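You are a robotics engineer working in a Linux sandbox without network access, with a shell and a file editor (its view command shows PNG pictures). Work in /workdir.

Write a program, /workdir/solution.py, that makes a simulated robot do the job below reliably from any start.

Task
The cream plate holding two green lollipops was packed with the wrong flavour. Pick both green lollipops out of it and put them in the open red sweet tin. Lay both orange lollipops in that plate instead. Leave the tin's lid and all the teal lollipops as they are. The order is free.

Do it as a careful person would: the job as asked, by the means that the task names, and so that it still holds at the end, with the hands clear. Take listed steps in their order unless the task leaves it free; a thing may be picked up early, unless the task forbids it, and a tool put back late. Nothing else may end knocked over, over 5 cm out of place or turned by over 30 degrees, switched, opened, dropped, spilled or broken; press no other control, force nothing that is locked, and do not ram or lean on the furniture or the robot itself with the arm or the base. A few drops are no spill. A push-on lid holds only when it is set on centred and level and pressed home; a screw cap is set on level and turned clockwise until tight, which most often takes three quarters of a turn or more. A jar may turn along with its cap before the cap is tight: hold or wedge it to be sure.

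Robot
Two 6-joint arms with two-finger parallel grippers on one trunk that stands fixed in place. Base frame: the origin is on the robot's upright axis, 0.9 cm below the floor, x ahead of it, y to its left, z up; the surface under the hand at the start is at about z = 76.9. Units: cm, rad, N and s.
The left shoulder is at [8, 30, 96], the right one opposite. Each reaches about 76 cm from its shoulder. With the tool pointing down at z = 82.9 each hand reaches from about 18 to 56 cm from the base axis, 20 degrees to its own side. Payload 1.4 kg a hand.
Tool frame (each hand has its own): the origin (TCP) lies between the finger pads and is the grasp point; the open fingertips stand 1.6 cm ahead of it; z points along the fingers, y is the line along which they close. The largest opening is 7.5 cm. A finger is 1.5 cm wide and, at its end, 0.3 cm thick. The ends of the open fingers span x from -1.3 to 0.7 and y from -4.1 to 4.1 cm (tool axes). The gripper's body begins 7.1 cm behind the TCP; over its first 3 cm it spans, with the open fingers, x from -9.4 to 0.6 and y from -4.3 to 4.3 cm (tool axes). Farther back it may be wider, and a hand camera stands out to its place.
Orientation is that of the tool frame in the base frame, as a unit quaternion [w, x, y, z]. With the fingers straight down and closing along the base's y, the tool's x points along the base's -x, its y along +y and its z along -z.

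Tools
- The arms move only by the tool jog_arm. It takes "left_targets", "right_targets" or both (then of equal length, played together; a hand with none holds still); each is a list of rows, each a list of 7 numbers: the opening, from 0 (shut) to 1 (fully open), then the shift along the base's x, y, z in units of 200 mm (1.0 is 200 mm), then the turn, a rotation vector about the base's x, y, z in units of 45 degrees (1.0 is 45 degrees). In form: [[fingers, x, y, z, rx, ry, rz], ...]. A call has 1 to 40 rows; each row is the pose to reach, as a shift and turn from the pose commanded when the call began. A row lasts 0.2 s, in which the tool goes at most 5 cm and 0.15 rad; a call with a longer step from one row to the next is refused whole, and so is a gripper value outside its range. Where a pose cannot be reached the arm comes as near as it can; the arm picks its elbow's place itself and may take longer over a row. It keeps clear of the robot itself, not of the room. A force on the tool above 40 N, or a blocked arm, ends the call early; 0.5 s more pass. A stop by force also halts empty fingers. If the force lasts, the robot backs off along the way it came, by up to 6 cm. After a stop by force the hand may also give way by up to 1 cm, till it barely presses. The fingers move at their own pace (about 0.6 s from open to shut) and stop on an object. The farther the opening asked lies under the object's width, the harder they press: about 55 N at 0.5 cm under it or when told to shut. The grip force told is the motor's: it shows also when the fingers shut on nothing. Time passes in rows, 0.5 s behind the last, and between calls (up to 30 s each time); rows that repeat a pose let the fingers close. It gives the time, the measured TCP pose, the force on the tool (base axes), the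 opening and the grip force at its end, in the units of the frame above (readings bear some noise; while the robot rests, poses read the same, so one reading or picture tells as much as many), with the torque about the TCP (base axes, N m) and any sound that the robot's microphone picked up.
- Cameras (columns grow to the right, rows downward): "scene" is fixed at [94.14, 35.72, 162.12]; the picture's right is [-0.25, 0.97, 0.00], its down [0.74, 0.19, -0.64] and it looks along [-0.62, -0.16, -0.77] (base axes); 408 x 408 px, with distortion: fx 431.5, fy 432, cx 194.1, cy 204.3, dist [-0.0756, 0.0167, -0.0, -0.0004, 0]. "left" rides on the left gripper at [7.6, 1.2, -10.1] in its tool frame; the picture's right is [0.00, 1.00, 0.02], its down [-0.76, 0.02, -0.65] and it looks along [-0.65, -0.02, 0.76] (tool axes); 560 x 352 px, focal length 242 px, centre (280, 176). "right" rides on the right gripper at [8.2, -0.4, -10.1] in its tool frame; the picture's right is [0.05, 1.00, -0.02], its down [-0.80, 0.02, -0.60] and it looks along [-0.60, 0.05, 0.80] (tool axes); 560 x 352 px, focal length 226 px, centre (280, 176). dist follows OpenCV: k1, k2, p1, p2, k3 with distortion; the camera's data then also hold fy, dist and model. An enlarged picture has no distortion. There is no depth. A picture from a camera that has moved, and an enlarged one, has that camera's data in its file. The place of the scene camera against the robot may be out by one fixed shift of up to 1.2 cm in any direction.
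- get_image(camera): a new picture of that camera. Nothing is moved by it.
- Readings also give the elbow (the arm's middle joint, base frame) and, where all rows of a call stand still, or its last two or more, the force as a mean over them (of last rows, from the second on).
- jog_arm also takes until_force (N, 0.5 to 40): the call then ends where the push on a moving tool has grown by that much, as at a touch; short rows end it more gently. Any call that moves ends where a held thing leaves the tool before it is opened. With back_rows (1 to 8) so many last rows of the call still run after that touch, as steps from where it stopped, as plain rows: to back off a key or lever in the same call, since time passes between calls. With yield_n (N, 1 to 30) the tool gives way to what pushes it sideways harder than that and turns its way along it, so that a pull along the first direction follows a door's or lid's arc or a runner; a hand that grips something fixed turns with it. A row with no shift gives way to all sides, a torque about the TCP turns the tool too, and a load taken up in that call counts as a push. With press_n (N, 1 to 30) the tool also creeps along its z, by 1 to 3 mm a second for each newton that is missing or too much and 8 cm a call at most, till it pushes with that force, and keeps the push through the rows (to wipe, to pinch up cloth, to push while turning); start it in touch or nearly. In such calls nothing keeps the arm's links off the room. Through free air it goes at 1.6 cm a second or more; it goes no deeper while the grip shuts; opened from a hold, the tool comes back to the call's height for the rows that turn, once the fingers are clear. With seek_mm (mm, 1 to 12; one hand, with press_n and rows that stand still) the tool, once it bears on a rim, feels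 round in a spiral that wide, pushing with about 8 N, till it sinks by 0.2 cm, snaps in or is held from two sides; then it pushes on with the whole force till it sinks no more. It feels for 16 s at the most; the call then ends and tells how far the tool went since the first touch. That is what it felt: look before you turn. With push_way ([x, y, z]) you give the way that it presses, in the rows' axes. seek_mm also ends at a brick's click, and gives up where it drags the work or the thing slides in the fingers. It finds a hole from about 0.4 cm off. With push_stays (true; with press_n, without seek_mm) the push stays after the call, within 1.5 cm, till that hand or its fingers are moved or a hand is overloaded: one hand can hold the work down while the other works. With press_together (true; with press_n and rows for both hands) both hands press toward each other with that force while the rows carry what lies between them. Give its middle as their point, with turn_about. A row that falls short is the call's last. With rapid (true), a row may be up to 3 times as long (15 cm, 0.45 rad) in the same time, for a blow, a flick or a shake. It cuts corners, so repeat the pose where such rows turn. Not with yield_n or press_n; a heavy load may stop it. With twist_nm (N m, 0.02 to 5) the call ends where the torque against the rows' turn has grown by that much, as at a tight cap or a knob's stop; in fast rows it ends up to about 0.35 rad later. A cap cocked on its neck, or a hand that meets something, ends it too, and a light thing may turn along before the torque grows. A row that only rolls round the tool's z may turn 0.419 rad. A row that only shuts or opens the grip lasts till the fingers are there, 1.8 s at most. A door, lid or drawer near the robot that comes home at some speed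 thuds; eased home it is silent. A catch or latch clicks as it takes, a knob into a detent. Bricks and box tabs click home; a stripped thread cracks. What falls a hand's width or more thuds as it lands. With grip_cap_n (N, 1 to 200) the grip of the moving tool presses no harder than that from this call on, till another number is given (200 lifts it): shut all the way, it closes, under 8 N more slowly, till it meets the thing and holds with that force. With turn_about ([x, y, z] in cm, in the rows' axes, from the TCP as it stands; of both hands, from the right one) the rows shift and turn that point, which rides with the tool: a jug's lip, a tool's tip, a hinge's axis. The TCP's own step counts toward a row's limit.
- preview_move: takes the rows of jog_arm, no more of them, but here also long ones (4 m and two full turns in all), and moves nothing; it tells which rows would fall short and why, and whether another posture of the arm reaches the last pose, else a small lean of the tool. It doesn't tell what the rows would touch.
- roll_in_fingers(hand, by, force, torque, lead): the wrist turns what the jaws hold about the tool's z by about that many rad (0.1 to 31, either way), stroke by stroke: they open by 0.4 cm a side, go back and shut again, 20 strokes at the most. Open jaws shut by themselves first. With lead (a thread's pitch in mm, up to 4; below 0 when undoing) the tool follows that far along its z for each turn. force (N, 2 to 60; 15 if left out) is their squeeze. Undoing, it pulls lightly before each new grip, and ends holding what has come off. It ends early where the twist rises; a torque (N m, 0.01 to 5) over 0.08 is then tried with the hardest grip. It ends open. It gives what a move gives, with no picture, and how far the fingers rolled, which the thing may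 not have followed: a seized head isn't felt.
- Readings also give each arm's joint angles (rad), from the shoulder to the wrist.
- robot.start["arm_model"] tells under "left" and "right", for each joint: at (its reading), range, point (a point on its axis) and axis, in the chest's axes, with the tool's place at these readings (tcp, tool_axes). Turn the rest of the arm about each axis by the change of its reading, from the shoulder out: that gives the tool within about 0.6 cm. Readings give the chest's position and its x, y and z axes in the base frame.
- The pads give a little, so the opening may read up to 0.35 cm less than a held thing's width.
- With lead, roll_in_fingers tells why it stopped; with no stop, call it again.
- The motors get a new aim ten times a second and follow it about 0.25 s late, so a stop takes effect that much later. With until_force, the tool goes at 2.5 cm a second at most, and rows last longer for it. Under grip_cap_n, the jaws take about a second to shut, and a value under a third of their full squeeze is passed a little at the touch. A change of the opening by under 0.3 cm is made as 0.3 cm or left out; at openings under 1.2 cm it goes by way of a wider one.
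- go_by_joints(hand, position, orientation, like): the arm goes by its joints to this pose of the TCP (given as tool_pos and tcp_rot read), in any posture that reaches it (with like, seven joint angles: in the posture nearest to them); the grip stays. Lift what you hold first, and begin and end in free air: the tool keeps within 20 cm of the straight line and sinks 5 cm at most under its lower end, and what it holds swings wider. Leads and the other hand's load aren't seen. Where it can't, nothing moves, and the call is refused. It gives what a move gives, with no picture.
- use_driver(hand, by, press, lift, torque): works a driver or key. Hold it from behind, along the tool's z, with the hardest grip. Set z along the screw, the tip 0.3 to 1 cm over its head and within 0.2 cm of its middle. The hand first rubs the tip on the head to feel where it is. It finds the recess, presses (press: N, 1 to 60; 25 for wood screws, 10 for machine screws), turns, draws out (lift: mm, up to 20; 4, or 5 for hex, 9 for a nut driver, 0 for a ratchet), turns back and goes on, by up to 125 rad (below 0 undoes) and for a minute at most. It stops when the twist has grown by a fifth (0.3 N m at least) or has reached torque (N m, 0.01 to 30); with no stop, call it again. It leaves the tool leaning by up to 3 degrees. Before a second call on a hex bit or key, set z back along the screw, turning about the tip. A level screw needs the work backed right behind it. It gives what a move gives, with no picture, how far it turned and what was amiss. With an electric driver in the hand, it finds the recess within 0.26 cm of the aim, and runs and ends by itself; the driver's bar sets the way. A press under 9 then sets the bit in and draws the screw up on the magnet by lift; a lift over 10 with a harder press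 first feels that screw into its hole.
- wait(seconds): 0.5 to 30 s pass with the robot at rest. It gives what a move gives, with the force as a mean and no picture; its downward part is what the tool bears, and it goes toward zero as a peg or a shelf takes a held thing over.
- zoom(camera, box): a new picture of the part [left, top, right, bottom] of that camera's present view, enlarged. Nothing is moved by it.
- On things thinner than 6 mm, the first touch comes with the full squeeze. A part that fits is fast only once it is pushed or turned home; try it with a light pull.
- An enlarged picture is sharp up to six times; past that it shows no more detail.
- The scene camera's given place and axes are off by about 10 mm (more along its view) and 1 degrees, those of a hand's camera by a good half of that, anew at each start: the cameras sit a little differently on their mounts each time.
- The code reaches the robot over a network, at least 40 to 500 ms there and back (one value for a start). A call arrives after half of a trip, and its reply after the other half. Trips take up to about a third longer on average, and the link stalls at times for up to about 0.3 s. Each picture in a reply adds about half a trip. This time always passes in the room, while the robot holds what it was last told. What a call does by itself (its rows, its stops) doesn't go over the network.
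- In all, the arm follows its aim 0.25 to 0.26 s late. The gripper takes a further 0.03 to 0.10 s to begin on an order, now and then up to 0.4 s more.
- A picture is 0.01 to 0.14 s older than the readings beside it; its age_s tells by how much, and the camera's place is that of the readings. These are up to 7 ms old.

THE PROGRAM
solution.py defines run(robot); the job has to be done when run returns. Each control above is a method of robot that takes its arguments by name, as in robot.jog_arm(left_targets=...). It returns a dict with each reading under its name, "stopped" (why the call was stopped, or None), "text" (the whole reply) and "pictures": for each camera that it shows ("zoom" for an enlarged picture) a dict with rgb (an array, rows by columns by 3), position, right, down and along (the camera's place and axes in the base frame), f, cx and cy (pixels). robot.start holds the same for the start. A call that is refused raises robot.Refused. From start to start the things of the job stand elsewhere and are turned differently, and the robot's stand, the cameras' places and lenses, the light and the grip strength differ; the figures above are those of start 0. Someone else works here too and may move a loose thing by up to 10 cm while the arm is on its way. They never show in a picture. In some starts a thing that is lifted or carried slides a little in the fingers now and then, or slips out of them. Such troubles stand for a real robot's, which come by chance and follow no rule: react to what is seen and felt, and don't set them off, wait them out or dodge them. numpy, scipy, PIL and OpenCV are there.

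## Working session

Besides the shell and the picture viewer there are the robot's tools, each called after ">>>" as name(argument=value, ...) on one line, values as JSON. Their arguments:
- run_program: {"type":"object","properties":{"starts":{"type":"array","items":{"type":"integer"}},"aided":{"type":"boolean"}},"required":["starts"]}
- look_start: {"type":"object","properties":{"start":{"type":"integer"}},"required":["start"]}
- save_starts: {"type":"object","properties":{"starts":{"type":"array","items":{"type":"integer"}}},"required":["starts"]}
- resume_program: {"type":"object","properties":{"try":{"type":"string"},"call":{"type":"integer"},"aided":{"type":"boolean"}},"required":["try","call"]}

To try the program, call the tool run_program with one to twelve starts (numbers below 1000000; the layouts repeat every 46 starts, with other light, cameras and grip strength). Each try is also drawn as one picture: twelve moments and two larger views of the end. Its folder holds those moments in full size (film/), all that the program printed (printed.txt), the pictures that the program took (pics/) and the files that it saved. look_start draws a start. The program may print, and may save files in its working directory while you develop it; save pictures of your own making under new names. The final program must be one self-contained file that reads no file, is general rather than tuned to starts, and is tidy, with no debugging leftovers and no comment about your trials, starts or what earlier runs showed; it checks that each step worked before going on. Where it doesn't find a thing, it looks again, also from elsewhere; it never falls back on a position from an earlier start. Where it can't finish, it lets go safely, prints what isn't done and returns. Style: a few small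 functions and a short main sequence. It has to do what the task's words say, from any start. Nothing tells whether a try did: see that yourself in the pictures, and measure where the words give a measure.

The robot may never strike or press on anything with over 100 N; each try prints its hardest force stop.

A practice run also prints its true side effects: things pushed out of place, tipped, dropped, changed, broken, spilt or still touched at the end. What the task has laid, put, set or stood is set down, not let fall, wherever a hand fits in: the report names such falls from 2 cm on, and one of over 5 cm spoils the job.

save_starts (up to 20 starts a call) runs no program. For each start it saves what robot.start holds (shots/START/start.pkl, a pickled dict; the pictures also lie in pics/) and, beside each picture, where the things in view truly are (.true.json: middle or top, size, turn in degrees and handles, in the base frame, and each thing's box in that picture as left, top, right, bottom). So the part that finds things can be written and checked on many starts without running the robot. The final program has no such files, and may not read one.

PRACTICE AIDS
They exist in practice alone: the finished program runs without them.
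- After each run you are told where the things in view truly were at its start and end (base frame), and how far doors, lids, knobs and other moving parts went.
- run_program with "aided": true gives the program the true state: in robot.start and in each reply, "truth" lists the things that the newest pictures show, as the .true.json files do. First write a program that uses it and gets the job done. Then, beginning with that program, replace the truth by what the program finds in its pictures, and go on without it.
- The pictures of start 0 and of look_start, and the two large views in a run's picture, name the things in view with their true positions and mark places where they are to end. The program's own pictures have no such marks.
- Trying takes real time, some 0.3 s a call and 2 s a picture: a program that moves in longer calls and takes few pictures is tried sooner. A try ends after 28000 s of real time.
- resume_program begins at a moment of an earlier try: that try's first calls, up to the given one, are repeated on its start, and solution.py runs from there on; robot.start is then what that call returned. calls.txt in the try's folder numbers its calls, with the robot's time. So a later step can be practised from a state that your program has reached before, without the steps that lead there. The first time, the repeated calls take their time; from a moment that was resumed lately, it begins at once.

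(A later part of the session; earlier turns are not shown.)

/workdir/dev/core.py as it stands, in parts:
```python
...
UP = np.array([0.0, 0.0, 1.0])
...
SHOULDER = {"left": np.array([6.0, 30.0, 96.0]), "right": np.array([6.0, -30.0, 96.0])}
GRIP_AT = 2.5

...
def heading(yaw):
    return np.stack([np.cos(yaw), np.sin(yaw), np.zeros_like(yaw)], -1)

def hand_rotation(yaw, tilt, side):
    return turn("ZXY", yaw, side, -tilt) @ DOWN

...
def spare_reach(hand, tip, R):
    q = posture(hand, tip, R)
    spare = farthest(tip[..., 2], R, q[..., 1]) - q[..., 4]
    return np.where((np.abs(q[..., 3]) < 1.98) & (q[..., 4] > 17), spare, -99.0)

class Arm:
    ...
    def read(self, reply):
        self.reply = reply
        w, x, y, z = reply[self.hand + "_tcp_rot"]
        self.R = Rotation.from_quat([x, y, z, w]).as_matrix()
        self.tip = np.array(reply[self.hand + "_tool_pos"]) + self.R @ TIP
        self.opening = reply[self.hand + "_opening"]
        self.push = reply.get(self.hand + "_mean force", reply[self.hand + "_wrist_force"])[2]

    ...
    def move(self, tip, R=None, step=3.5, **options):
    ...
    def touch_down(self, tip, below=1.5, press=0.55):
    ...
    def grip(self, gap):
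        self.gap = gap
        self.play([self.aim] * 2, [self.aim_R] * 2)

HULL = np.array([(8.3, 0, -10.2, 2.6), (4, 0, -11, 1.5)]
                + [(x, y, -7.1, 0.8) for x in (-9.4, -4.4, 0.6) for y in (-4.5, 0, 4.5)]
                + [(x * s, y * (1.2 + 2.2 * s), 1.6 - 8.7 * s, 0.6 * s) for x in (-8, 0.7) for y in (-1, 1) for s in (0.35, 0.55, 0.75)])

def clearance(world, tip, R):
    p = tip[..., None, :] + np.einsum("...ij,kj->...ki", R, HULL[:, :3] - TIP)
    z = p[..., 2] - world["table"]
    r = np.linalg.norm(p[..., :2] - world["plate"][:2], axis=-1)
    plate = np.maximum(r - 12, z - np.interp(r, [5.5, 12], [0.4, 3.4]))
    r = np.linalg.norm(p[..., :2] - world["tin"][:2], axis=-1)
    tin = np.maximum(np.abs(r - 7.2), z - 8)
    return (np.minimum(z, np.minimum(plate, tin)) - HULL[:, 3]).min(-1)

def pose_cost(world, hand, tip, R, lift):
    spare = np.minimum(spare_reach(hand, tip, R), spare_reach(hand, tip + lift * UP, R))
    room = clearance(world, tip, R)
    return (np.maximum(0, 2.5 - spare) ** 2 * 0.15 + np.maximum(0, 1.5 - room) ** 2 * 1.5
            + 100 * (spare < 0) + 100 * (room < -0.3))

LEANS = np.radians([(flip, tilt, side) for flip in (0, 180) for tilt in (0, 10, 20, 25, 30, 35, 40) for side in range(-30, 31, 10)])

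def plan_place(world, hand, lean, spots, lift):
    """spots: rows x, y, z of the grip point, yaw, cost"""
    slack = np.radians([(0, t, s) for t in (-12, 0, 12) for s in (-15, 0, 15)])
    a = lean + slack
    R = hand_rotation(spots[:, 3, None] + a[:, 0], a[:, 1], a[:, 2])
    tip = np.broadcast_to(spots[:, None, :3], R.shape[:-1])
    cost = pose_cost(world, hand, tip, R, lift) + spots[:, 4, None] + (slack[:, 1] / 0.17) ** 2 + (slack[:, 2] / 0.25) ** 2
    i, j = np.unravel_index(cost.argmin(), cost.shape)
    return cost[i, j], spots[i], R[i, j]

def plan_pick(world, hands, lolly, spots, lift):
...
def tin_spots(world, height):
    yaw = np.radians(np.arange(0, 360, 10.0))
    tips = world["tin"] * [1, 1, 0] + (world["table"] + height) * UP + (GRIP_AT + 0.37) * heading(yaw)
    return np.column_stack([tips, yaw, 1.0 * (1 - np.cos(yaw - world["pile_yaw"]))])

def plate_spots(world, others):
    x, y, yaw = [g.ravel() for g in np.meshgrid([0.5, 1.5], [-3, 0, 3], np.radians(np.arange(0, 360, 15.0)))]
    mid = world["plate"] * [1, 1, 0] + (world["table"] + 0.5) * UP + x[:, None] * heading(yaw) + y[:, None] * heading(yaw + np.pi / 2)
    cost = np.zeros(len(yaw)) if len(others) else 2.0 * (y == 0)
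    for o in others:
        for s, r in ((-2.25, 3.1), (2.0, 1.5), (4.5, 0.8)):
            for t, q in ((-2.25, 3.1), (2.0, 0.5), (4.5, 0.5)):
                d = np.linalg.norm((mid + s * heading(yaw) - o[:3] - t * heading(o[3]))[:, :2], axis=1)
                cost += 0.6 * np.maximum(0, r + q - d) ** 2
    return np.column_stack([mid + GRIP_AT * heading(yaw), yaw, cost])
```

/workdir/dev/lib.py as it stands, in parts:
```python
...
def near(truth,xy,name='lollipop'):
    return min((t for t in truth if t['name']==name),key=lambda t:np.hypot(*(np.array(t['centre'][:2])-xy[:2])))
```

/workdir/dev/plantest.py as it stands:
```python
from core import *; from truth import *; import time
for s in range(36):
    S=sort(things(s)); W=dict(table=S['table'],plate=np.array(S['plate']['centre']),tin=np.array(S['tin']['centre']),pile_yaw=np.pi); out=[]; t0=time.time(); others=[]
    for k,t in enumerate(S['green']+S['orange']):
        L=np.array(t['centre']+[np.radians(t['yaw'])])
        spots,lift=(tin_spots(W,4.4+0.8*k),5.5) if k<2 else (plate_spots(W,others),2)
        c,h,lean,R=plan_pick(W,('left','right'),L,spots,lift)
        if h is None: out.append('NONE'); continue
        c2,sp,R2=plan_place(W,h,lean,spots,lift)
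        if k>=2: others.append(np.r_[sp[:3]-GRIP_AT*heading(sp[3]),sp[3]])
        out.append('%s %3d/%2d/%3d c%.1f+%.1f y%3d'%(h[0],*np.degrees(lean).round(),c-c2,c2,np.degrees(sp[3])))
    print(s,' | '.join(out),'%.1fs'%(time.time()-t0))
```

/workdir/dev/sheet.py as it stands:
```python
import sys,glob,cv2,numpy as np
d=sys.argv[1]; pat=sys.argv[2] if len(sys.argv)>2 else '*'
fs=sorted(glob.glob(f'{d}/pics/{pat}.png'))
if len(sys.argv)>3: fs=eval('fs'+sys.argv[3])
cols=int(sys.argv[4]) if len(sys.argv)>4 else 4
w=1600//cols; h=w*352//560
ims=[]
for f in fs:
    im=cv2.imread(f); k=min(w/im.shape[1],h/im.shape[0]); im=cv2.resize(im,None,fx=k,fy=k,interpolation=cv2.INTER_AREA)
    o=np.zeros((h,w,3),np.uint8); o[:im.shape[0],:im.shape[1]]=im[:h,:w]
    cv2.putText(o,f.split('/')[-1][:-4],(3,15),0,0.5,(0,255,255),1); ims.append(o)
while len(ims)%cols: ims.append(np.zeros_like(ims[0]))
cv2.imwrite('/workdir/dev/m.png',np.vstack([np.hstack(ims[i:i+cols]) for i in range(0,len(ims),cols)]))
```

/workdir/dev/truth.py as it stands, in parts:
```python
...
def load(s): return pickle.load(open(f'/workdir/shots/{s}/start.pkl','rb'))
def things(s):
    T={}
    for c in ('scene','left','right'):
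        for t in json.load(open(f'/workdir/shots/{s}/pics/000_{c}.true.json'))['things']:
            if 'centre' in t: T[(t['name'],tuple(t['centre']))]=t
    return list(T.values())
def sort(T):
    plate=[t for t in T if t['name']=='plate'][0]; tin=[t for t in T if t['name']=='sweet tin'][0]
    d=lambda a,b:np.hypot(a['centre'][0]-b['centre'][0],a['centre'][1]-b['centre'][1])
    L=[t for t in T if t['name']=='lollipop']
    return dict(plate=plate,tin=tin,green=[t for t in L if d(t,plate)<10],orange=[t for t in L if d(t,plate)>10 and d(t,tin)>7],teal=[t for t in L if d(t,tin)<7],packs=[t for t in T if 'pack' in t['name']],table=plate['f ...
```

View /workdir/dev/m.png

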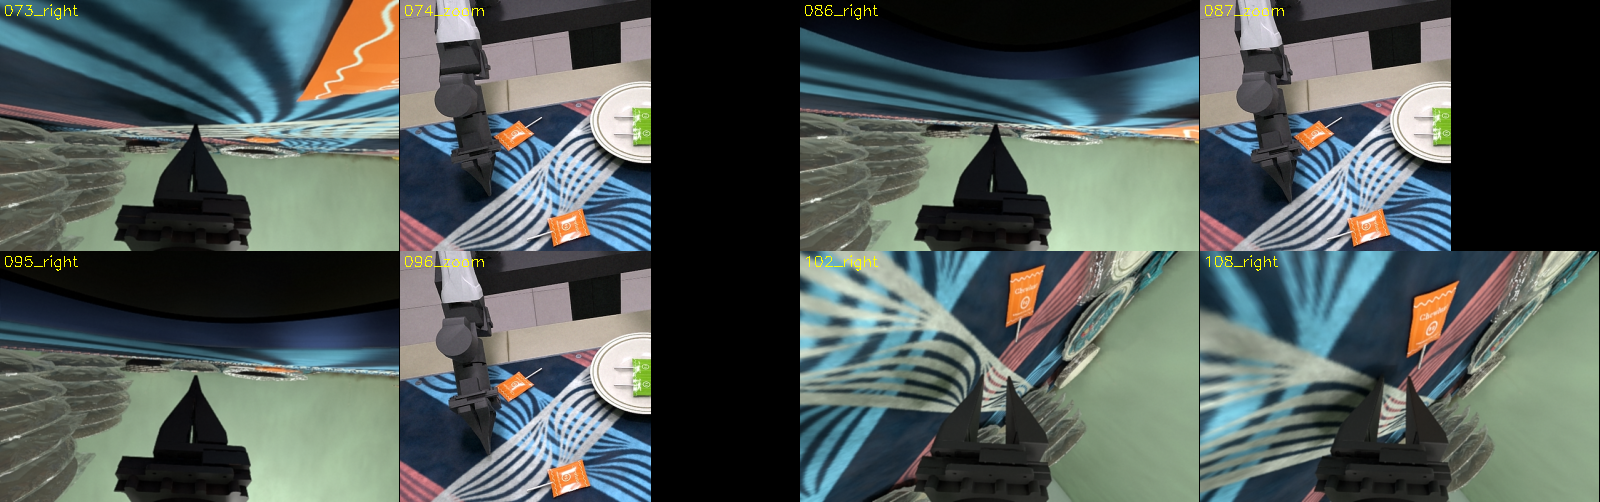

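```bash
cd /workdir; python3 - <<'E'
s=open('dev/core.py').read()
s=s.replace("(8.3, 0, -10.2, 2.6)","(8.3, 0, -10.2, 2.0)").replace("np.interp(r, [5.5, 12], [0.4, 3.4])","np.interp(r, [5.5, 8, 12], [0.4, 2.1, 3.4])")
s=s.replace("for tilt in (0, 10, 20, 25, 30, 35, 40) for side in range(-30, 31, 10)","for tilt in (0, 10, 20, 25, 30, 35, 40, 45) for side in (-45, -38, -30, -20, -10, 0, 10, 20, 30, 38, 45)")
s=s.replace("[-3, 0, 3]","[-2.8, 0, 2.8]").replace("(8.3, 0, -10.2, 2.0), (4, 0, -11, 1.5)","(8.3, 0, -10.2, 2.0), (4, 0, -11, 1.5)")
s=s.replace("1.6 - 8.7 * s, 0.6 * s)","1.6 - 8.7 * s, 0.0)").replace("(x * s, y * (1.2 + 2.2 * s)","(x * s, y * (0.8 + 2.8 * s)")
s=s.replace("for t in (-12, 0, 12) for s in (-15, 0, 15)","for t in (-12, 0, 12) for s in (-25, -12, 0, 12, 25)")
open('dev/core.py','w').write(s)
E
cd dev; python3 plantest.py | egrep '^(3|7|26|28|30|32) '; cd ..
cat > solution.py <<'E'
import sys, pickle; sys.path.insert(0,'/workdir/dev')
from core import *
from lib import near
np.set_printoptions(precision=2,suppress=True)
D=np.radians
PARK={'left':np.array([27.,28,100]),'right':np.array([27.,-28,100])}
def run(robot):
    arms={h:Arm(robot,h) for h in PARK}; log=[]; known={}
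    def shot(tag,A,cam,**kw):
        r=robot.get_image(camera=cam); log.append(dict(tag=tag,hand=A.hand,tip=A.tip,R=A.R,opening=A.opening,pic=r['pictures'][cam],truth=r['truth'],**kw))
        for t in r['truth']:
            if t['name'] in('plate','sweet tin') and t['centre'][0]<85: W['plate' if t['name']=='plate' else 'tin']=np.array(t['centre'])
        return r['truth']
    def park(A):
        A.gap=7.5; A.move(np.r_[A.aim[:2],max(A.aim[2],90)]); A.move(PARK[A.hand],hand_rotation(0,0,0))
    W=dict(pile_yaw=np.pi)
    for A in arms.values(): park(A)
    T=shot('survey',A,'scene')
    W['table']=[t for t in T if t['name']=='plate'][0]['foot_top_z'][0]
    d=lambda t,k:np.hypot(*(np.array(t['centre'])-W[k])[:2])
    L=[t for t in T if t['name']=='lollipop' and t['centre'][0]<85]
    todo=[t for t in L if d(t,'plate')<10]+[t for t in L if d(t,'plate')>10 and d(t,'tin')>7]
    pose=lambda t:np.array(t['centre']+[D(t['yaw'])]); others=[]; last=None
    for k,t in enumerate(todo):
        spots=lambda:(tin_spots(W,4.4+0.8*k),5.5) if k<2 else (plate_spots(W,others),2)
        P=pose(t); c,h,lean,R=plan_pick(W,arms,P,*spots())
        if h is None: print('no plan'); continue
        A=arms[h]; print('==',k,h,np.degrees(lean),'c %.1f'%c,P)
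        if last not in(None,A): park(last)
        last=A; A.gap=7
        G=lambda:P[:3]+GRIP_AT*heading(P[3])-0.4*UP
        drop=3.5*abs(np.sin(lean[2]))
        A.move(np.r_[A.aim[:2],max(A.aim[2],W['table']+12)]); A.move(G()+12*UP,R)
        for hgt in (7,3):
            A.move(G()+(hgt+drop)*UP,R); t=near(shot('look%d'%hgt,A,h,k=k,lean=lean),P[:2]); Q=pose(t)
            if np.linalg.norm(Q-P)>0.5: print('  MOVED',P,Q,A.reply['t'])
            P=Q; R=hand_rotation(P[3]+lean[0],lean[1],lean[2])
        A.gap=2.6; A.move(G()+(3+drop)*UP,R)
        drop=1.3*abs(np.sin(lean[2]))
        ok=A.touch_down(G()+(drop+0.5*np.sin(lean[1]))*UP); s=f'  touch {ok} {A.tip-G()} F{A.push}'; t=near(shot('down',A,h,k=k,lean=lean),P[:2])
        if np.linalg.norm(pose(t)-P)>0.5: print('  MOVED',P,pose(t),A.reply['t'])
        A.gap=0; A.move(A.aim-(0.2+drop)*UP); A.grip(0); s+=f' shut {A.tip-G()} F{A.push} o{A.opening}'
        A.move(G()+4*UP,step=2); t=near(shot('held',A,h,k=k,lean=lean),P[:2]); print(s,'lift',A.opening,t['centre'],t['yaw'],t['tilt'])
        high=W['table']+(10.5 if k<2 else 7)
        A.move(np.r_[A.aim[:2],high]); c,sp,R=plan_place(W,h,lean,*spots())
        A.move(np.r_[sp[:2],high],R); old=dict(W); t=near(shot('over',A,h,k=k,lean=lean),sp[:2])
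        if np.linalg.norm(old['tin']-W['tin'])+np.linalg.norm(old['plate']-W['plate'])>0.5:
            print('  DEST MOVED',old,W,A.reply['t']); c,sp,R=plan_place(W,h,lean,*spots()); A.move(np.r_[sp[:2],high],R)
        ok=A.touch_down(sp[:3]+0.5*UP,below=2,press=0.45); T=shot('set',A,h,k=k,lean=lean); mid=sp[:3]-GRIP_AT*heading(sp[3])
        top=lambda T:max((t for t in T if t['name']=='lollipop' and np.hypot(*(t['centre']-mid)[:2])<2.6),key=lambda t:t['centre'][2],default=dict(centre=0,yaw=0,tilt=0))
        t=top(T); s=f"  set {ok} o{A.opening} {A.tip-sp[:3]} F{A.push} {t['centre']-mid} t{t['tilt']}"
        A.move(A.aim+0.5*UP); A.grip(1.6); A.move(np.r_[sp[:2],high],step=2); t=top(shot('after',A,h,k=k,lean=lean)); print(s,f"| {t['centre']-mid} y{t['yaw']-np.degrees(sp[3]):.0f} t{t['tilt']}")
        if k>=2: others.append(np.r_[mid,sp[3]])
    park(last); shot('end',A,'scene')
    pickle.dump(log,open('log.pkl','wb'))
E
```

```text
3 l   0/35/-20 c4.5+2.4 y 50 | l   0/35/-30 c5.8+1.9 y 80 | r   0/ 0/ 10 c0.2+0.1 y270 | r   0/25/-10 c0.8+0.8 y 90 0.3s
7 l   0/35/  0 c2.0+0.8 y260 | l   0/30/-20 c1.9+1.4 y 80 | r   0/ 0/  0 c0.0+0.0 y270 | r 180/ 0/-20 c1.6+0.0 y239 0.1s
26 l 180/ 0/-20 c0.8+0.1 y200 | l 180/ 0/-10 c0.2+0.4 y230 | r   0/ 0/  0 c0.0+0.0 y150 | r 180/ 0/-38 c2.8+0.0 y315 0.1s
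28 l 180/ 0/ 20 c0.8+0.0 y180 | l 180/ 0/ 30 c2.3+0.0 y170 | r 180/30/  0 c0.9+0.1 y225 | r 180/30/-10 c1.1+0.3 y210 0.4s
30 r   0/10/ 45 c5.6+8.4 y310 | r   0/10/ 38 c6.7+8.3 y290 | r   0/10/-20 c0.9+0.1 y135 | r   0/40/ 20 c2.4+2.3 y315 0.3s
32 l 180/ 0/ 30 c2.5+0.8 y160 | r   0/10/-38 c2.9+0.8 y160 | r   0/10/-10 c0.3+0.1 y135 | r   0/ 0/ 20 c0.8+0.1 y270 0.1s
```

>>> run_program(starts=[0,3], aided=true)

```text
start 0: the program ran to its end; ended at 131 s after 138 calls; force stops 0; side effects: none; picture: runs/008_start0/film.png
truly, at the start (base frame, cm): lollipop middle [53.9, 19.6, 77.9], turned -86.0 degrees; tin top [39.5, 46.1, 77.3], turned -84.0 degrees; lollipop middle [48.6, 19.2, 77.9], turned -85.0 degrees; lollipop middle [43.2, -6.7, 77.3], turned -56.0 degrees; plate middle [51.1, 20.9, 78.6], turned -175.0 degrees; lollipop middle [51.5, -1.6, 77.3], turned 97.0 degrees; lollipop middle [39.5, 47.4, 80.9], turned 146.0 degrees; lollipop middle [39.9, 44.7, 80.1], turned -129.0 degrees; sweet tin middle [39.5, 46.1, 80.9], turned -84.0 degrees; lollipop middle [39.2, 46.8, 79.3], turned 166.0 degrees; lollipop middle [39.4, 45.2, 78.5], turned -149.0 degrees; lollipop middle [39.1, 46.1, 77.7], turned -174.0 degrees; lollipop gift pack middle [42.2, -57.6, 82.9], turned -20.0 degrees; lollipop gift pack middle [42.1, -58.4, 90.9], turned -15.0 degrees; lollipop gift pack middle [42.2, -58.1, 86.9], turned 170.0 degrees; lollipop gift pack middle [42.2, -57.6, 78.9], turned 170.0 degrees
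truly, at the end (base frame, cm): lollipop middle [39.6, 45.9, 81.6], turned -179.0 degrees; lollipop middle [39.3, 45.9, 82.4], turned -178.0 degrees; lollipop middle [51.4, 18.7, 77.8], turned -1.0 degrees; plate middle [51.1, 20.9, 78.6], turned -175.0 degrees; lollipop middle [52.5, 23.2, 77.9], turned 146.0 degrees; sweet tin middle [39.5, 46.1, 80.9], turned -84.0 degrees; lollipop middle [39.8, 47.6, 80.8], turned 146.0 degrees; lollipop middle [40.2, 44.8, 80.0], turned -129.0 degrees; lollipop gift pack middle [42.1, -58.4, 90.9], turned -15.0 degrees; lollipop gift pack middle [42.2, -58.1, 86.9], turned 170.0 degrees; lollipop gift pack middle [42.2, -57.6, 82.9], turned -20.0 degrees; lollipop gift pack middle [42.2, -57.6, 78.9], turned 170.0 degrees
== 0 left [180.   0.   0.] c 0.0 [53.9 19.6 77.9 -1.5]
  touch True [ 0.32 -0.09  0.12] F3.2 shut [ 0.29 -0.13 -0.06] F4.33 o0.2 lift 0.2 [53.4, 20.0, 80.9] -84.0 1
  set True o0.2 [ 0.18  0.15 -0.35] F5.5 [ 0.27 -0.3   0.3 ] t2 | [ 0.27 -0.3   0.4 ] y-359 t0
== 1 left [180.   0.   0.] c 0.0 [48.6  19.2  77.9  -1.48]
  touch True [ 0.03 -0.03 -0.05] F5.4 shut [ 0.53 -0.12 -0.05] F3.8 o0.2 lift 0.2 [48.2, 19.8, 81.0] -82.0 5
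  set True o0.2 [ 0.09  0.17 -0.33] F6.0 [ 0.17 -0.3   0.2 ] t1 | [ 0.17 -0.2   0.3 ] y-358 t0
== 2 left [ 0. 20.  0.] c 0.4 [43.2  -6.7  77.3  -0.98]
  touch True [ 0.05 -0.1   1.3 ] F5.6 shut [ 0.22 -0.22  1.07] F4.15 o0.17 lift 0.17 [43.4, -6.1, 79.8] -55.0 3
  set True o0.17 [-0.04 -0.02  0.67] F3.4 [0.4 0.3 0.4] t2 | [-0.2  0.6  0.4] y0 t3
== 3 left [180.  10.  10.] c 0.3 [51.5  -1.6  77.3   1.69]
  touch True [-0.02  0.13  0.84] F7.2 shut [-0.65  0.14  0.62] F6.59 o0.17 lift 0.17 [51.3, -2.2, 80.4] 98.0 1
  set True o0.17 [ 0.01 -0.02  0.59] F5.7 [ 0.93 -0.47  0.8 ] t7 | [ 0.43 -0.37  0.5 ] y-4 t5

start 3: the program ran to its end; ended at 160 s after 137 calls; force stops 0; side effects: none; picture: runs/008_start3/film.png
truly, at the start (base frame, cm): lollipop middle [60.4, -1.4, 76.8], turned -12.0 degrees; tin top [60.9, 19.2, 76.2], turned -96.0 degrees; lollipop middle [59.3, -6.5, 76.8], turned -11.0 degrees; lollipop middle [44.7, -22.5, 76.2], turned 40.0 degrees; plate middle [58.4, -3.6, 77.5], turned -102.0 degrees; lollipop middle [59.5, -27.0, 76.2], turned 13.0 degrees; sweet tin middle [60.9, 19.2, 79.8], turned -96.0 degrees; lollipop middle [61.1, 20.5, 79.8], turned 134.0 degrees; lollipop middle [61.0, 17.8, 79.0], turned -141.0 degrees; lollipop middle [60.6, 18.4, 77.4], turned -161.0 degrees
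truly, at the end (base frame, cm): lollipop middle [59.7, 17.5, 79.9], turned 45.0 degrees; tin top [60.9, 19.2, 76.2], turned -96.0 degrees; lollipop middle [59.4, -6.0, 76.6], turned -5.0 degrees; lollipop middle [55.9, -4.4, 77.5], turned -100.0 degrees; plate middle [58.7, -3.7, 77.5], turned -104.0 degrees; lollipop middle [61.7, -3.5, 77.2], turned 85.0 degrees; sweet tin middle [60.9, 19.2, 79.8], turned -96.0 degrees; lollipop middle [60.4, 17.7, 79.0], turned 114.0 degrees; lollipop middle [61.0, 20.7, 78.3], turned 161.0 degrees; lollipop middle [61.6, 18.0, 78.6], turned -163.0 degrees; lollipop middle [60.5, 19.3, 76.6], turned 174.0 degrees
== 0 left [  0.  35. -20.] c 6.9 [60.4  -1.4  76.8  -0.21]
  touch True [ 0.51 -0.14  1.36] F3.3 shut [ 0.42 -0.23  0.92] F4.06 o0.16 lift 0.16 [60.0, -0.7, 80.0] -10.0 5
  set True o0.16 [ 0.03 -0.07  1.61] F-0.4 [-0.34 -0.28  1.4 ] t18 | [-0.34  0.22  0.  ] y83 t21
== 1 left [  0.  35. -30.] c 8.1 [59.3  -6.5  76.8  -0.19]
  MOVED [59.3  -6.5  76.8  -0.19] [59.6 -5.9 76.7 -0.1] 42.3
  touch True [ 0.12 -0.05  1.72] F2.8 shut [ 0.36 -0.13  1.04] F2.76 o0.0 lift 0.0 [59.6, -5.9, 76.7] -6.0 0
  set False o0.0 [ 0.11  0.18 -1.7 ] F2.1 [-1.26 -1.96 -0.9 ] t38 | [-1.26 -2.06 -1.1 ] y-35 t40
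== 2 right [ 0.  0. 10.] c 0.3 [ 44.7 -22.5  76.2   0.7]
  touch True [ 0.03 -0.06  0.16] F3.7 shut [ 0.45 -0.39 -0.03] F5.1 o0.16 lift 0.16 [44.6, -23.0, 79.4] 39.0 3
  set True o0.16 [0.28 0.12 0.79] F3.8 [ 0.4 -0.   1.2] t5 | [ 0.4 -0.4  1.2] y-369 t12
== 3 right [  0.  25. -10.] c 1.7 [ 59.5  -27.    76.2    0.23]
  touch True [0.06 0.06 0.43] F4.0 shut [0.36 0.3  0.21] F5.17 o0.16 lift 0.16 [58.8, -26.5, 78.7] 12.0 3
  set True o0.16 [0.39 0.1  1.19] F3.1 [ 0.1 -0.4  1.3] t10 | [ 0.2 -0.3  0.9] y-5 t1
```

```bash
cd /workdir; python3 dev/sheet.py runs/008_start3 '*' '[4:22]' 5
```

```text
(no output)
```

View /workdir/dev/m.png

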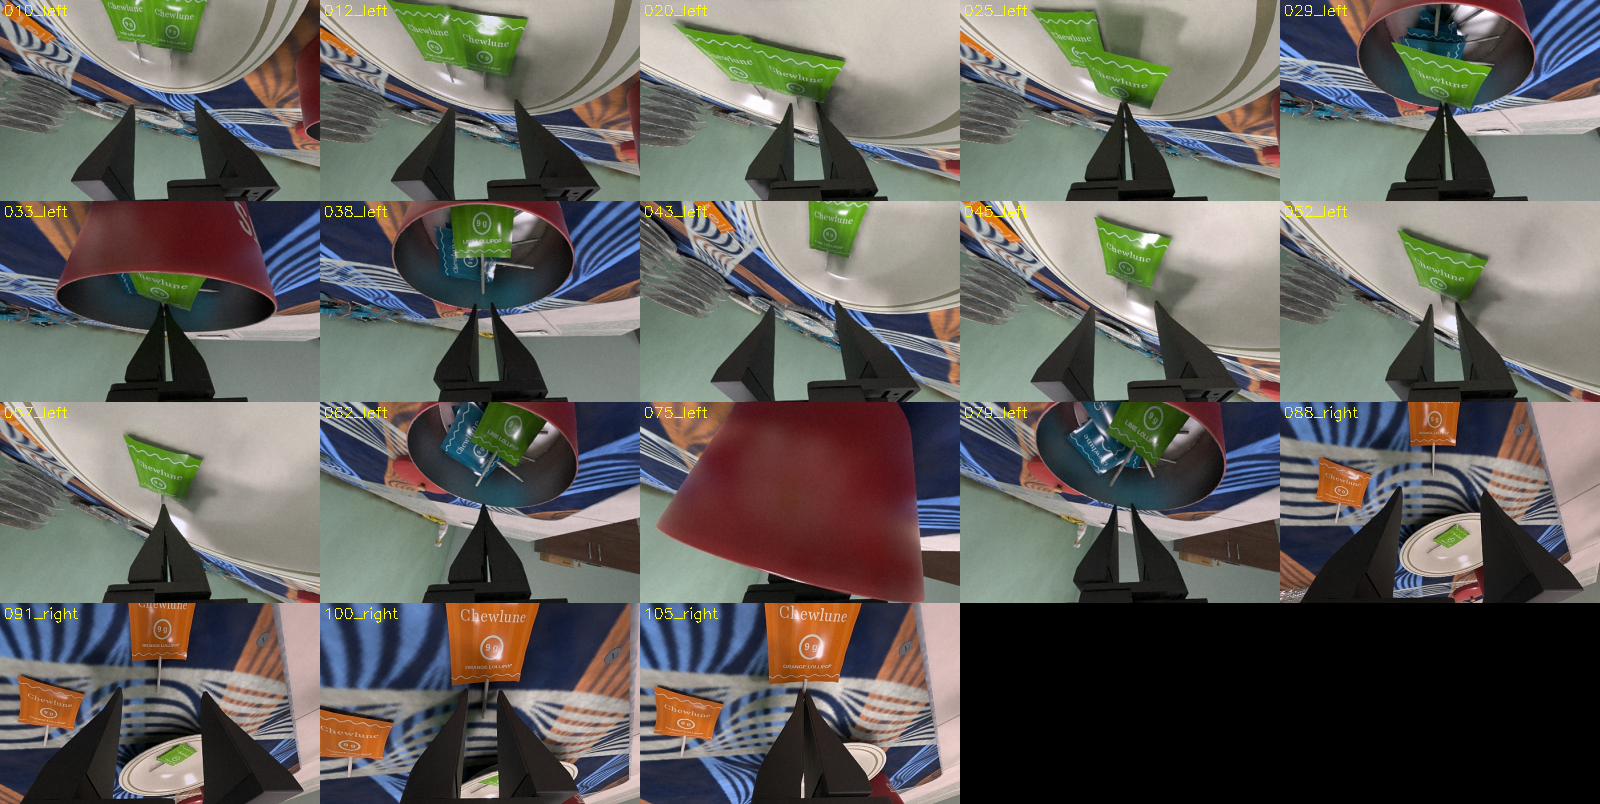

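```bash
cd /workdir; python3 - <<'E'
s=open('dev/core.py').read()
a=s.index('def pose_cost')
s=s[:a]+'''LEANS = np.radians([(flip, tilt, side) for flip in (0, 180) for tilt in (0, 10, 18, 25, 30, 35, 40, 45)
                    for side in (-45, -38, -30, -20, -10, 0, 10, 20, 30, 38, 45)])
LEAN_COST = (LEANS[:, 1] / 0.5) ** 2 + (LEANS[:, 2] / 0.4) ** 2 + (np.hypot(LEANS[:, 1], LEANS[:, 2]) / 0.62) ** 6
_d = np.abs(LEANS[:, None] - LEANS[None])
MISMATCH = (_d[..., 1] / 0.17) ** 2 + (_d[..., 2] / 0.24) ** 2 + 100 * ((_d[..., 0] > 0) | (_d[..., 1] > 0.27) | (_d[..., 2] > 0.36))

def pose_costs(world, hand, poses, lift):
    """poses (n,4) lollipop poses -> (n, leans)"""
    R = hand_rotation(poses[:, 3, None] + LEANS[:, 0], LEANS[:, 1], LEANS[:, 2])
    tip = np.broadcast_to(grip_point(poses)[:, None], R.shape[:-1])
    spare = np.minimum(spare_reach(hand, tip, R), spare_reach(hand, tip + lift * UP, R))
    cost = np.full(spare.shape, 100.0)
    ok = spare > 0
    room = clearance(world, tip[ok], R[ok])
    cost[ok] = 0.15 * np.maximum(0, 2.5 - spare[ok]) ** 2 + 1.5 * np.maximum(0, 1.5 - room) ** 2 + 100 * (room < -0.3)
    return cost

def grip_point(pose):
    return pose[..., :3] + GRIP_AT * heading(pose[..., 3]) - 0.4 * UP

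def place_costs(world, hand, spots):
    """(spot, lean used) cost"""
    return pose_costs(world, hand, spots[:, :4], 5.5 if spots[0, 2] > world['table'] + 3 else 1.5) + spots[:, 4, None] + 0.1 * LEAN_COST

def plan(world, hands, poses, spots):
    """cost[pose, hand, lean] of taking a lollipop to one of the spots"""
    return np.stack([pose_costs(world, h, poses, 1.5) + LEAN_COST + (MISMATCH + place_costs(world, h, spots).min(0)).min(1) for h in hands], 1)

def plan_place(world, hand, lean, spots):
    cost = place_costs(world, hand, spots) + MISMATCH[lean]
    i, j = np.unravel_index(cost.argmin(), cost.shape)
    return cost[i, j], spots[i, :4], hand_rotation(spots[i, 3] + LEANS[j, 0], *LEANS[j, 1:])

def overlap(poses, other):
    cost = 0
    for s, r in ((-2.25, 3.1), (2.5, 1.6), (4.8, 0.8)):
        for t, q in ((-2.25, 3.1), (2.5, 0.5), (4.8, 0.5)):
            d = poses[:, :3] + s * heading(poses[:, 3]) - other[:3] - t * heading(other[3])
            cost = cost + np.maximum(0, r + q - np.hypot(d[:, 0], d[:, 1])) ** 2
    return cost

def tin_spots(world, height):
    yaw = np.radians(np.arange(0, 360, 10.0))
    mid = world["tin"] * [1, 1, 0] + (world["table"] + height + 0.4) * UP + 0.37 * heading(yaw)
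    off = np.abs(np.angle(np.exp(1j * (yaw - world["pile_yaw"]))))
    return np.column_stack([mid, yaw, np.minimum((off / 0.6) ** 2, 20)])

def plate_spots(world, others):
    y, yaw = [g.ravel() for g in np.meshgrid([-2.8, 0, 2.8], np.radians(np.arange(0, 360, 15.0)))]
    mid = world["plate"] * [1, 1, 0] + (world["table"] + 1.0) * UP + 1.0 * heading(yaw) + y[:, None] * heading(yaw + np.pi / 2)
    poses = np.column_stack([mid, yaw])
    cost = 0.4 * sum(overlap(poses, o) for o in others) if len(others) else 2.0 * (y == 0)
    return np.column_stack([poses, np.minimum(cost, 10)])

def table_spots(world, hands, others, goal):
    xy = np.array([(x, y) for x in (40, 45, 50) for y in range(-32, 33, 4)], float)
    room = np.min([np.linalg.norm(xy - p[:2], axis=1) - r for p, r in [(world["plate"], 19), (world["tin"], 15)] + [(o, 11.5) for o in others]], 0)
    xy = xy[room > 0]
    xy = xy[np.argsort(np.linalg.norm(xy - goal[:, :2].mean(0), axis=1) + 0.5 * np.abs(xy[:, 1]))[:8]]
    poses = np.array([(x, y, world["table"] + 0.4, yaw) for x, y in xy for yaw in np.radians(np.arange(0, 360, 20))])
    return np.column_stack([poses, 2.5 + plan(world, hands, poses, goal).min((1, 2))])
'''
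open('dev/core.py','w').write(s)
E
cat > dev/plantest.py <<'E'
from core import *; from truth import *; import time
H=('left','right')
for s in range(36):
    S=sort(things(s)); W=dict(table=S['table'],plate=np.array(S['plate']['centre']),tin=np.array(S['tin']['centre']),pile_yaw=np.pi); out=[]; t0=time.time(); others=[]; hard=False
    ALL=[np.array(t['centre']+[np.radians(t['yaw'])]) for t in S['green']+S['orange']]
    for k,L in enumerate(ALL):
        goal=tin_spots(W,4.4+0.8*k) if k<2 else plate_spots(W,others); txt=''
        for stage in range(2):
            spots=goal; C=plan(W,H,L[None],goal)[0]
            if C.min()>4 and not stage:
                T=table_spots(W,H,ALL[k+1:],goal); C2=plan(W,H,L[None],T)[0]
                if C2.min()<C.min(): txt+='[%.1f] '%C.min(); C,spots=C2,T
            h,l=np.unravel_index(C.argmin(),C.shape); c2,sp,R=plan_place(W,H[h],l,spots)
            txt+='%s %d/%d/%d c%.1f y%d'%(H[h][0],*np.degrees(LEANS[l]).round(),C.min(),np.degrees(sp[3])); hard|=C.min()>2.5
            if spots is goal: break
            txt+=' (%d,%d) > '%tuple(sp[:2]); L=sp
        if k>=2: others.append(sp)
        out.append(txt)
    if hard: print(s,' | '.join(out),'%.1fs'%(time.time()-t0))
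E
cd dev; python3 plantest.py
```

```text
3 [14.9] r 0/30/20 c6.6 y59 (40,8) > l 180/18/-10 c0.7 y180 | [19.0] r 0/25/10 c5.3 y59 (40,8) > l 180/18/-10 c0.8 y190 | r 0/0/-10 c0.4 y135 | r 0/25/10 c2.3 y330 1.1s
7 [7.0] l 0/30/-10 c4.8 y80 (40,28) > l 180/10/0 c0.1 y180 | [7.7] r 0/18/0 c5.5 y119 (40,-24) > l 180/30/0 c2.5 y180 | r 0/0/0 c0.0 y119 | r 180/0/-20 c1.7 y300 1.0s
9 l 0/18/0 c3.2 y230 | l 0/18/-10 c3.4 y230 | r 180/0/0 c0.0 y105 | r 180/10/0 c0.2 y255 0.3s
12 l 180/0/-10 c0.4 y180 | l 0/10/10 c3.4 y119 | l 180/10/10 c0.3 y59 | r 180/18/-10 c1.5 y225 0.3s
18 r 180/25/0 c3.6 y200 | r 180/18/10 c3.1 y180 | r 180/0/0 c0.0 y105 | r 0/10/10 c0.4 y285 0.3s
19 l 0/10/-10 c3.4 y119 | l 0/10/-10 c4.0 y119 | l 0/0/10 c0.2 y90 | r 0/18/20 c2.5 y300 0.6s
20 l 180/25/-10 c2.2 y180 | l 180/25/-10 c1.4 y180 | r 180/0/-10 c0.8 y300 | r 0/25/20 c3.2 y300 0.3s
22 l 0/10/0 c2.2 y130 | l 0/10/0 c2.3 y130 | l 0/10/-10 c0.3 y0 | l 0/0/30 c2.8 y315 0.3s
23 r 0/10/-10 c2.6 y150 | r 0/10/-10 c1.8 y150 | r 0/0/0 c0.0 y75 | r 180/0/0 c0.0 y255 0.3s
25 [5.5] l 0/25/0 c3.7 y59 (40,20) > l 180/0/0 c0.0 y180 | [6.1] l 0/25/-10 c4.0 y59 (40,20) > l 180/0/0 c0.0 y180 | r 0/0/-10 c0.6 y150 | r 180/25/0 c1.4 y210 0.9s
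26 l 180/0/-20 c1.3 y200 | l 180/10/-10 c0.6 y180 | r 0/0/0 c0.0 y150 | r 180/0/-38 c4.7 y315 0.6s
27 l 180/0/0 c0.0 y180 | l 180/0/0 c0.0 y180 | l 0/0/0 c0.0 y59 | l 0/35/0 c3.0 y90 0.3s
28 l 180/0/10 c0.8 y180 | l 180/25/10 c2.8 y180 | r 180/10/-10 c1.4 y285 | r 180/25/-10 c2.2 y225 0.3s
30 [100.5] r 0/25/30 c8.3 y40 (40,8) > l 180/18/0 c0.5 y180 | [100.5] r 0/25/20 c5.7 y40 (40,8) > l 180/18/0 c0.5 y180 | r 0/10/-10 c1.1 y135 | r 0/35/20 c6.7 y330 1.4s
31 l 0/18/-10 c2.8 y230 | l 0/18/-10 c2.9 y230 | r 0/0/0 c0.0 y135 | r 180/10/0 c0.1 y165 0.3s
32 l 180/10/20 c3.6 y180 | r 0/10/-30 c4.2 y160 | r 0/10/-10 c0.5 y135 | r 0/0/20 c1.2 y270 0.6s
34 l 0/10/0 c2.4 y130 | l 0/10/-10 c2.7 y130 | l 180/10/0 c0.1 y59 | l 180/25/20 c2.5 y90 0.3s
```

```bash
cd /workdir; cat > dev/vis.py <<'E'
import numpy as np, cv2
from core import UP, heading

class View:
    def __init__(self, picture):
        self.rgb = np.ascontiguousarray(picture["rgb"][..., :3]).astype(np.float32) / 255
        self.position = np.array(picture["position"], float)
        self.axes = np.array([picture["right"], picture["down"], picture["along"]], float)
        self.focal = np.array([picture["f"], picture.get("fy", picture["f"])])
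        self.centre = np.array([picture["cx"], picture["cy"]]) - 0.5
        self.dist = picture.get("dist", np.zeros(5))

    def project(self, points):
        q = (points - self.position) @ self.axes.T
        xy = q[..., :2] / np.maximum(q[..., 2:], 1e-3)
        r2 = np.minimum((xy ** 2).sum(-1, keepdims=True), 1.5)
        return xy * (1 + self.dist[0] * r2 + self.dist[1] * r2 ** 2) * self.focal + self.centre

    def sample(self, points, image=None):
        image = self.rgb if image is None else image
        uv = np.clip(self.project(points), -9, 9999).astype(np.float32).reshape(-1, points.shape[-2], 2)
        out = cv2.remap(image, uv, None, cv2.INTER_LINEAR, borderMode=cv2.BORDER_CONSTANT, borderValue=[np.nan] * 4)
        return out.reshape(points.shape[:-1] + image.shape[2:])

def grid(pose, half_x, half_y, step):
    x, y = np.meshgrid(np.arange(-half_x, half_x + step / 2, step), np.arange(-half_y, half_y + step / 2, step))
    return pose[:3] + x[..., None] * heading(pose[3]) + y[..., None] * heading(pose[3] + np.pi / 2)
E
cat > dev/rect.py <<'E'
from vis import *; from truth import *; import json,glob
ims=[]
def pic(f):
    p=json.load(open(f+'.json')); p['rgb']=cv2.imread(f+'.png')[:,:,::-1]; return p
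v=View(pic('/workdir/runs/003_start8/pics/001_zoom')); a=v.sample(grid(np.array([39.6,-38.2,77.4,np.radians(-97)]),8,5,0.025))
v=View(pic('/workdir/runs/008_start3/pics/100_right')); b=v.sample(grid(np.array([44.7,-22.5,76.3,np.radians(40)]),8,5,0.025))
top=np.hstack([a,b]); top[:,::40]=top[:,::40]*0.6+0.4; top[::40]=top[::40]*0.6+0.4
row=[]
for s in (30,3,7,25,20,0,5,32):
    S=sort(things(s)); v=View(load(s)['pictures']['scene']); im=v.sample(grid(np.array([50,0,S['table'],0]),32,50,0.4))[:251,:160]; im[:,5::25]=im[:,5::25]*0.6+0.4; row.append(im)
row=np.hstack(row)
out=np.vstack([top[:,:1280],row]); cv2.imwrite('/workdir/dev/m.png',(np.nan_to_num(out)*255)[:,:,::-1].astype(np.uint8))
E
cd dev; python3 rect.py
```

```text
(no output)
```

View /workdir/dev/m.png

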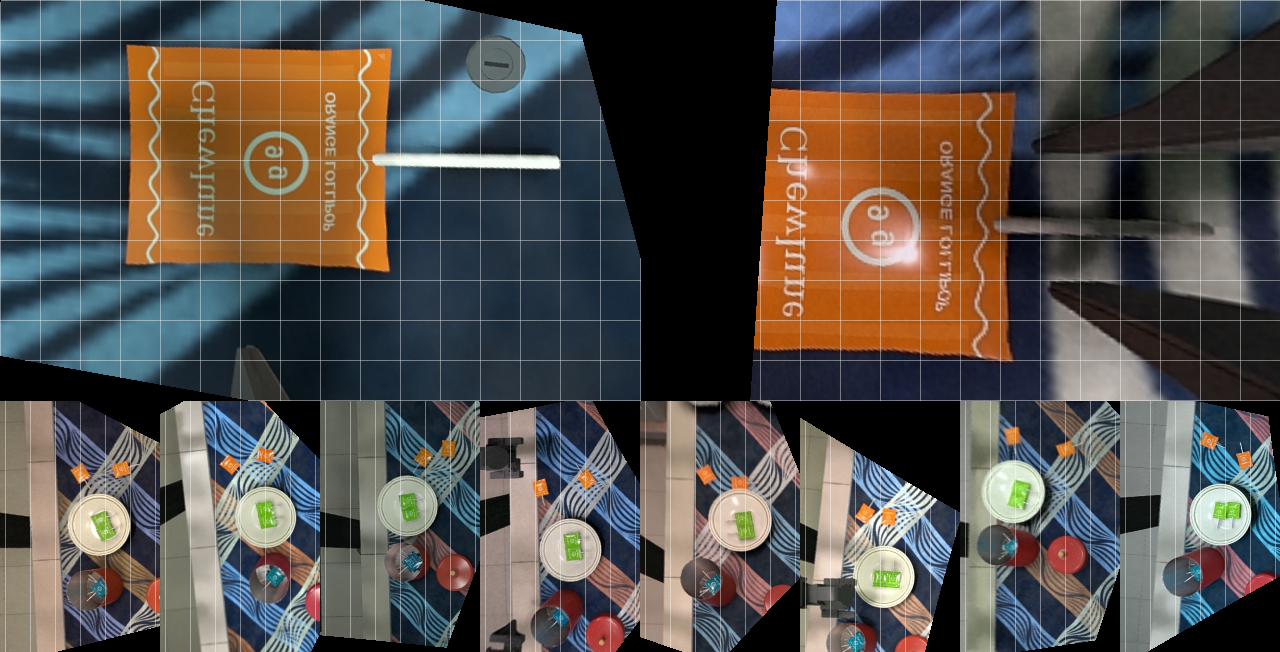

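```bash
cd /workdir; cat > dev/col.py <<'E'
from vis import *; from truth import *
np.set_printoptions(precision=2,suppress=True)
def hsv(a): return cv2.cvtColor(a.reshape(-1,1,3).astype(np.float32),cv2.COLOR_RGB2HSV).reshape(-1,3)
out={k:[] for k in('orange','green','stripe','tin','plate','teal')}
for s in range(36):
    d=load(s); T=json.load(open(f'/workdir/shots/{s}/pics/000_scene.true.json'))['things']; S=sort(T); im=d['pictures']['scene']['rgb']/255.
    def box(t): l,u,r,b=t['box']; return hsv(im[u:b,l:r])
    for k,lo,hi in(('orange',10,50),('green',55,130),('teal',160,215)):
        h=np.vstack([box(t) for t in S[k] if 'box' in t]); h=h[(h[:,0]>lo)&(h[:,0]<hi)&(h[:,1]>0.35)]; h=h[h[:,1]*h[:,2]>np.median(h[:,1]*h[:,2])*0.8]; out[k].append(np.median(h,0))
    h=box(S['tin']); h[:,0]=(h[:,0]+180)%360-180; h=h[(abs(h[:,0])<30)&(h[:,1]>0.5)]; out['tin'].append(np.median(h,0))
    h=box(S['plate']); h=h[(h[:,1]<0.35)&(h[:,2]>np.percentile(h[:,2],50))]; out['plate'].append(np.median(h,0))
    m=im.copy()
    for t in T:
        if 'box' in t: l,u,r,b=t['box']; m[u:b,l:r]=0
    h=hsv(m[240:]); h[:,0]=(h[:,0]+180)%360-180; h=h[(h[:,0]>-25)&(h[:,0]<50)&(h[:,1]>0.3)&(h[:,2]>0.15)]; out['stripe'].append(np.median(h,0))
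for k,v in out.items(): print(k,np.percentile(v,[0,10,50,90,100],axis=0).T.round(2).tolist())
print(np.sort(np.array(out['orange'])[:,1]-np.array(out['stripe'])[:,1]))
E
(cd dev; python3 col.py)
sed -i 's/^GRIP_AT = 2.5/GRIP_AT = 2.9/' dev/core.py
cat > solution.py <<'E'
import sys, pickle; sys.path.insert(0,'/workdir/dev')
from core import *
from vis import View
from lib import near
np.set_printoptions(precision=2,suppress=True)
D=np.radians
PARK={'left':np.array([27.,28,100]),'right':np.array([27.,-28,100])}
def run(robot):
    arms={h:Arm(robot,h) for h in PARK}; log=[]; H=list(arms)
    def shot(tag,A,cam,box=None,**kw):
        r=robot.get_image(camera=cam) if box is None else robot.zoom(camera=cam,box=box)
        log.append(dict(tag=tag,hand=A.hand,tip=A.tip,R=A.R,opening=A.opening,pic=r['pictures'][cam if box is None else 'zoom'],truth=r['truth'],**kw))
        for t in r['truth']:
            if t['name'] in('plate','sweet tin') and t['centre'][0]<85: W['plate' if t['name']=='plate' else 'tin']=np.array(t['centre'])
        return r['truth']
    def park(A):
        A.gap=7.5; A.move(np.r_[A.aim[:2],max(A.aim[2],90)]); A.move(PARK[A.hand],hand_rotation(0,0,0))
    W=dict(pile_yaw=np.pi)
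    for A in arms.values():
        A.move(np.r_[A.aim[:2],max(A.aim[2],95)]); A.move(PARK[A.hand]+[20,0,12],hand_rotation(0,1.15,0)); shot('open',A,A.hand); A.grip(0); shot('shut',A,A.hand); park(A)
    T=shot('survey',A,'scene'); V=View(log[-1]['pic'])
    W['table']=[t for t in T if t['name']=='plate'][0]['foot_top_z'][0]
    d=lambda t,k:np.hypot(*(np.array(t['centre'])-W[k])[:2])
    L=[t for t in T if t['name']=='lollipop' and t['centre'][0]<85]
    todo=[t for t in L if d(t,'plate')<10]+[t for t in L if d(t,'plate')>10 and d(t,'tin')>7]
    for c in [W['plate'],W['tin']]+[t['centre'] for t in todo[2:]]:
        u,v=V.project(np.array(c)); shot('zoom',A,'scene',box=[int(np.clip(x,0,408)) for x in(u-45,v-45,u+45,v+45)],at=np.array(c))
    pose=lambda t:np.array(t['centre']+[D(t['yaw'])]); others=[]; last=None; todo=[pose(t) for t in todo]
    for k,P in enumerate(todo):
      for stage in range(2):
        goal=lambda:tin_spots(W,4.4+0.8*k) if k<2 else plate_spots(W,others)
        C=plan(W,H,P[None],goal())[0]; T=None
        if C.min()>4 and not stage:
            T=table_spots(W,H,todo[k+1:],goal()); C2=plan(W,H,P[None],T)[0]
            if C2.min()<C.min(): C=C2
            else: T=None
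        spots=lambda:goal() if T is None else T
        h,l=np.unravel_index(C.argmin(),C.shape); h=H[h]; lean=LEANS[l]
        if C.min()>50: print('no plan'); break
        A=arms[h]; print('==',k,h,np.degrees(lean),'c %.1f'%C.min(),'relay'*(T is not None))
        if last not in(None,A): park(last)
        last=A; A.gap=7.5; G=lambda:grip_point(P); R=hand_rotation(P[3]+lean[0],*lean[1:])
        eye=lambda hgt:P[:3]-hgt*R[:,2]*[1,1,0]+(hgt+3.75*abs(R[2,1]))*UP
        A.move(np.r_[A.aim[:2],max(A.aim[2],W['table']+12)]); A.move(np.r_[eye(7)[:2],W['table']+12],R)
        for hgt in (7,3):
            A.move(eye(hgt),R); t=near(shot('look%d'%hgt,A,h,k=k,lean=lean,P=P),P[:2]); Q=pose(t)
            if np.linalg.norm((Q-P)[:3])>1.5: print('  MOVED',P,Q,A.reply['t'])
            P=Q; R=hand_rotation(P[3]+lean[0],*lean[1:])
        A.gap=2.6; drop=1.3*abs(R[2,1]); A.move(G()+(3+drop)*UP,R)
        ok=A.touch_down(G()+(drop+0.5*np.sin(lean[1]))*UP); s=f'  touch {ok} {A.tip-G()} F{A.push}'; t=near(shot('down',A,h,k=k,lean=lean,P=P),P[:2])
        if np.linalg.norm((pose(t)-P)[:3])>0.5: print('  MOVED',P,pose(t),A.reply['t'])
        A.gap=0; A.move(A.aim-(0.3+drop)*UP); A.grip(0); s+=f' shut {A.tip[2]-G()[2]:.2f} F{A.push}'
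        A.move(G()+4*UP,step=2); t=near(shot('held',A,h,k=k,lean=lean,P=P),P[:2]); print(s,'lift',A.opening,'t',t['tilt'])
        if A.opening<0.05: P=pose(t); continue
        high=W['table']+(10.5 if k<2 else 7)
        A.move(np.r_[A.aim[:2],high]); c,sp,R=plan_place(W,h,l,spots()); g=grip_point(sp)
        A.move(np.r_[g[:2],high],R); old=dict(W); t=near(shot('over',A,h,k=k,lean=lean,P=sp),sp[:2])
        if np.linalg.norm(old['tin']-W['tin'])+np.linalg.norm(old['plate']-W['plate'])>0.5:
            print('  DEST MOVED',old,W,A.reply['t']); c,sp,R=plan_place(W,h,l,spots()); g=grip_point(sp); A.move(np.r_[g[:2],high],R)
        if A.opening<0.05: print('  LOST',t); continue
        ok=A.touch_down(g+0.5*UP,below=2,press=0.45); X=shot('set',A,h,k=k,lean=lean,P=sp); mid=sp[:3]
        top=lambda T:max((t for t in T if t['name']=='lollipop' and np.hypot(*(t['centre']-mid)[:2])<2.6),key=lambda t:t['centre'][2],default=dict(centre=[0,0,0],yaw=0,tilt=0))
        t=top(X); s=f"  set {ok} {A.tip[2]-g[2]:.2f} {t['centre']-mid} t{t['tilt']}"
        A.move(A.aim+0.5*UP); A.grip(1.6); A.move(np.r_[g[:2],high],step=2); t=top(shot('after',A,h,k=k,lean=lean,P=sp)); print(s,f"| {t['centre']-mid} y{(t['yaw']-np.degrees(sp[3])+180)%360-180:.0f} t{t['tilt']}")
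        P=pose(t)
        if T is None:
            if k>=2: others.append(sp)
            break
    park(last); shot('end',A,'scene'); V=View(log[-1]['pic'])
    for c in [W['plate'],W['tin']]:
        u,v=V.project(np.array(c)); shot('endzoom',A,'scene',box=[int(np.clip(x,0,408)) for x in(u-45,v-45,u+45,v+45)],at=np.array(c))
    pickle.dump(log,open('log.pkl','wb'))
E
sed -i 's/for x in (40, 45, 50) for y in range(-32, 33, 4)\], float)/for x in (0, 4, 8) for y in range(-32, 33, 4)], float) + [max(38, min([world["plate"][0] - 8, world["tin"][0]] + [o[0] for o in others]) - 4), 0]/' dev/core.py
```

```text
numpy/_core/fromnumeric.py:3860: RuntimeWarning: Mean of empty slice.
  return _methods._mean(a, axis=axis, dtype=dtype,
numpy/_core/_methods.py:136: RuntimeWarning: invalid value encountered in divide
  ret = um.true_divide(
Traceback (most recent call last):
  File "/workdir/dev/col.py", line 9, in <module>
    h=np.vstack([box(t) for t in S[k] if 'box' in t]); h=h[(h[:,0]>lo)&(h[:,0]<hi)&(h[:,1]>0.35)]; h=h[h[:,1]*h[:,2]>np.median(h[:,1]*h[:,2])*0.8]; out[k].append(np.median(h,0))
ValueError: need at least one array to concatenate
```

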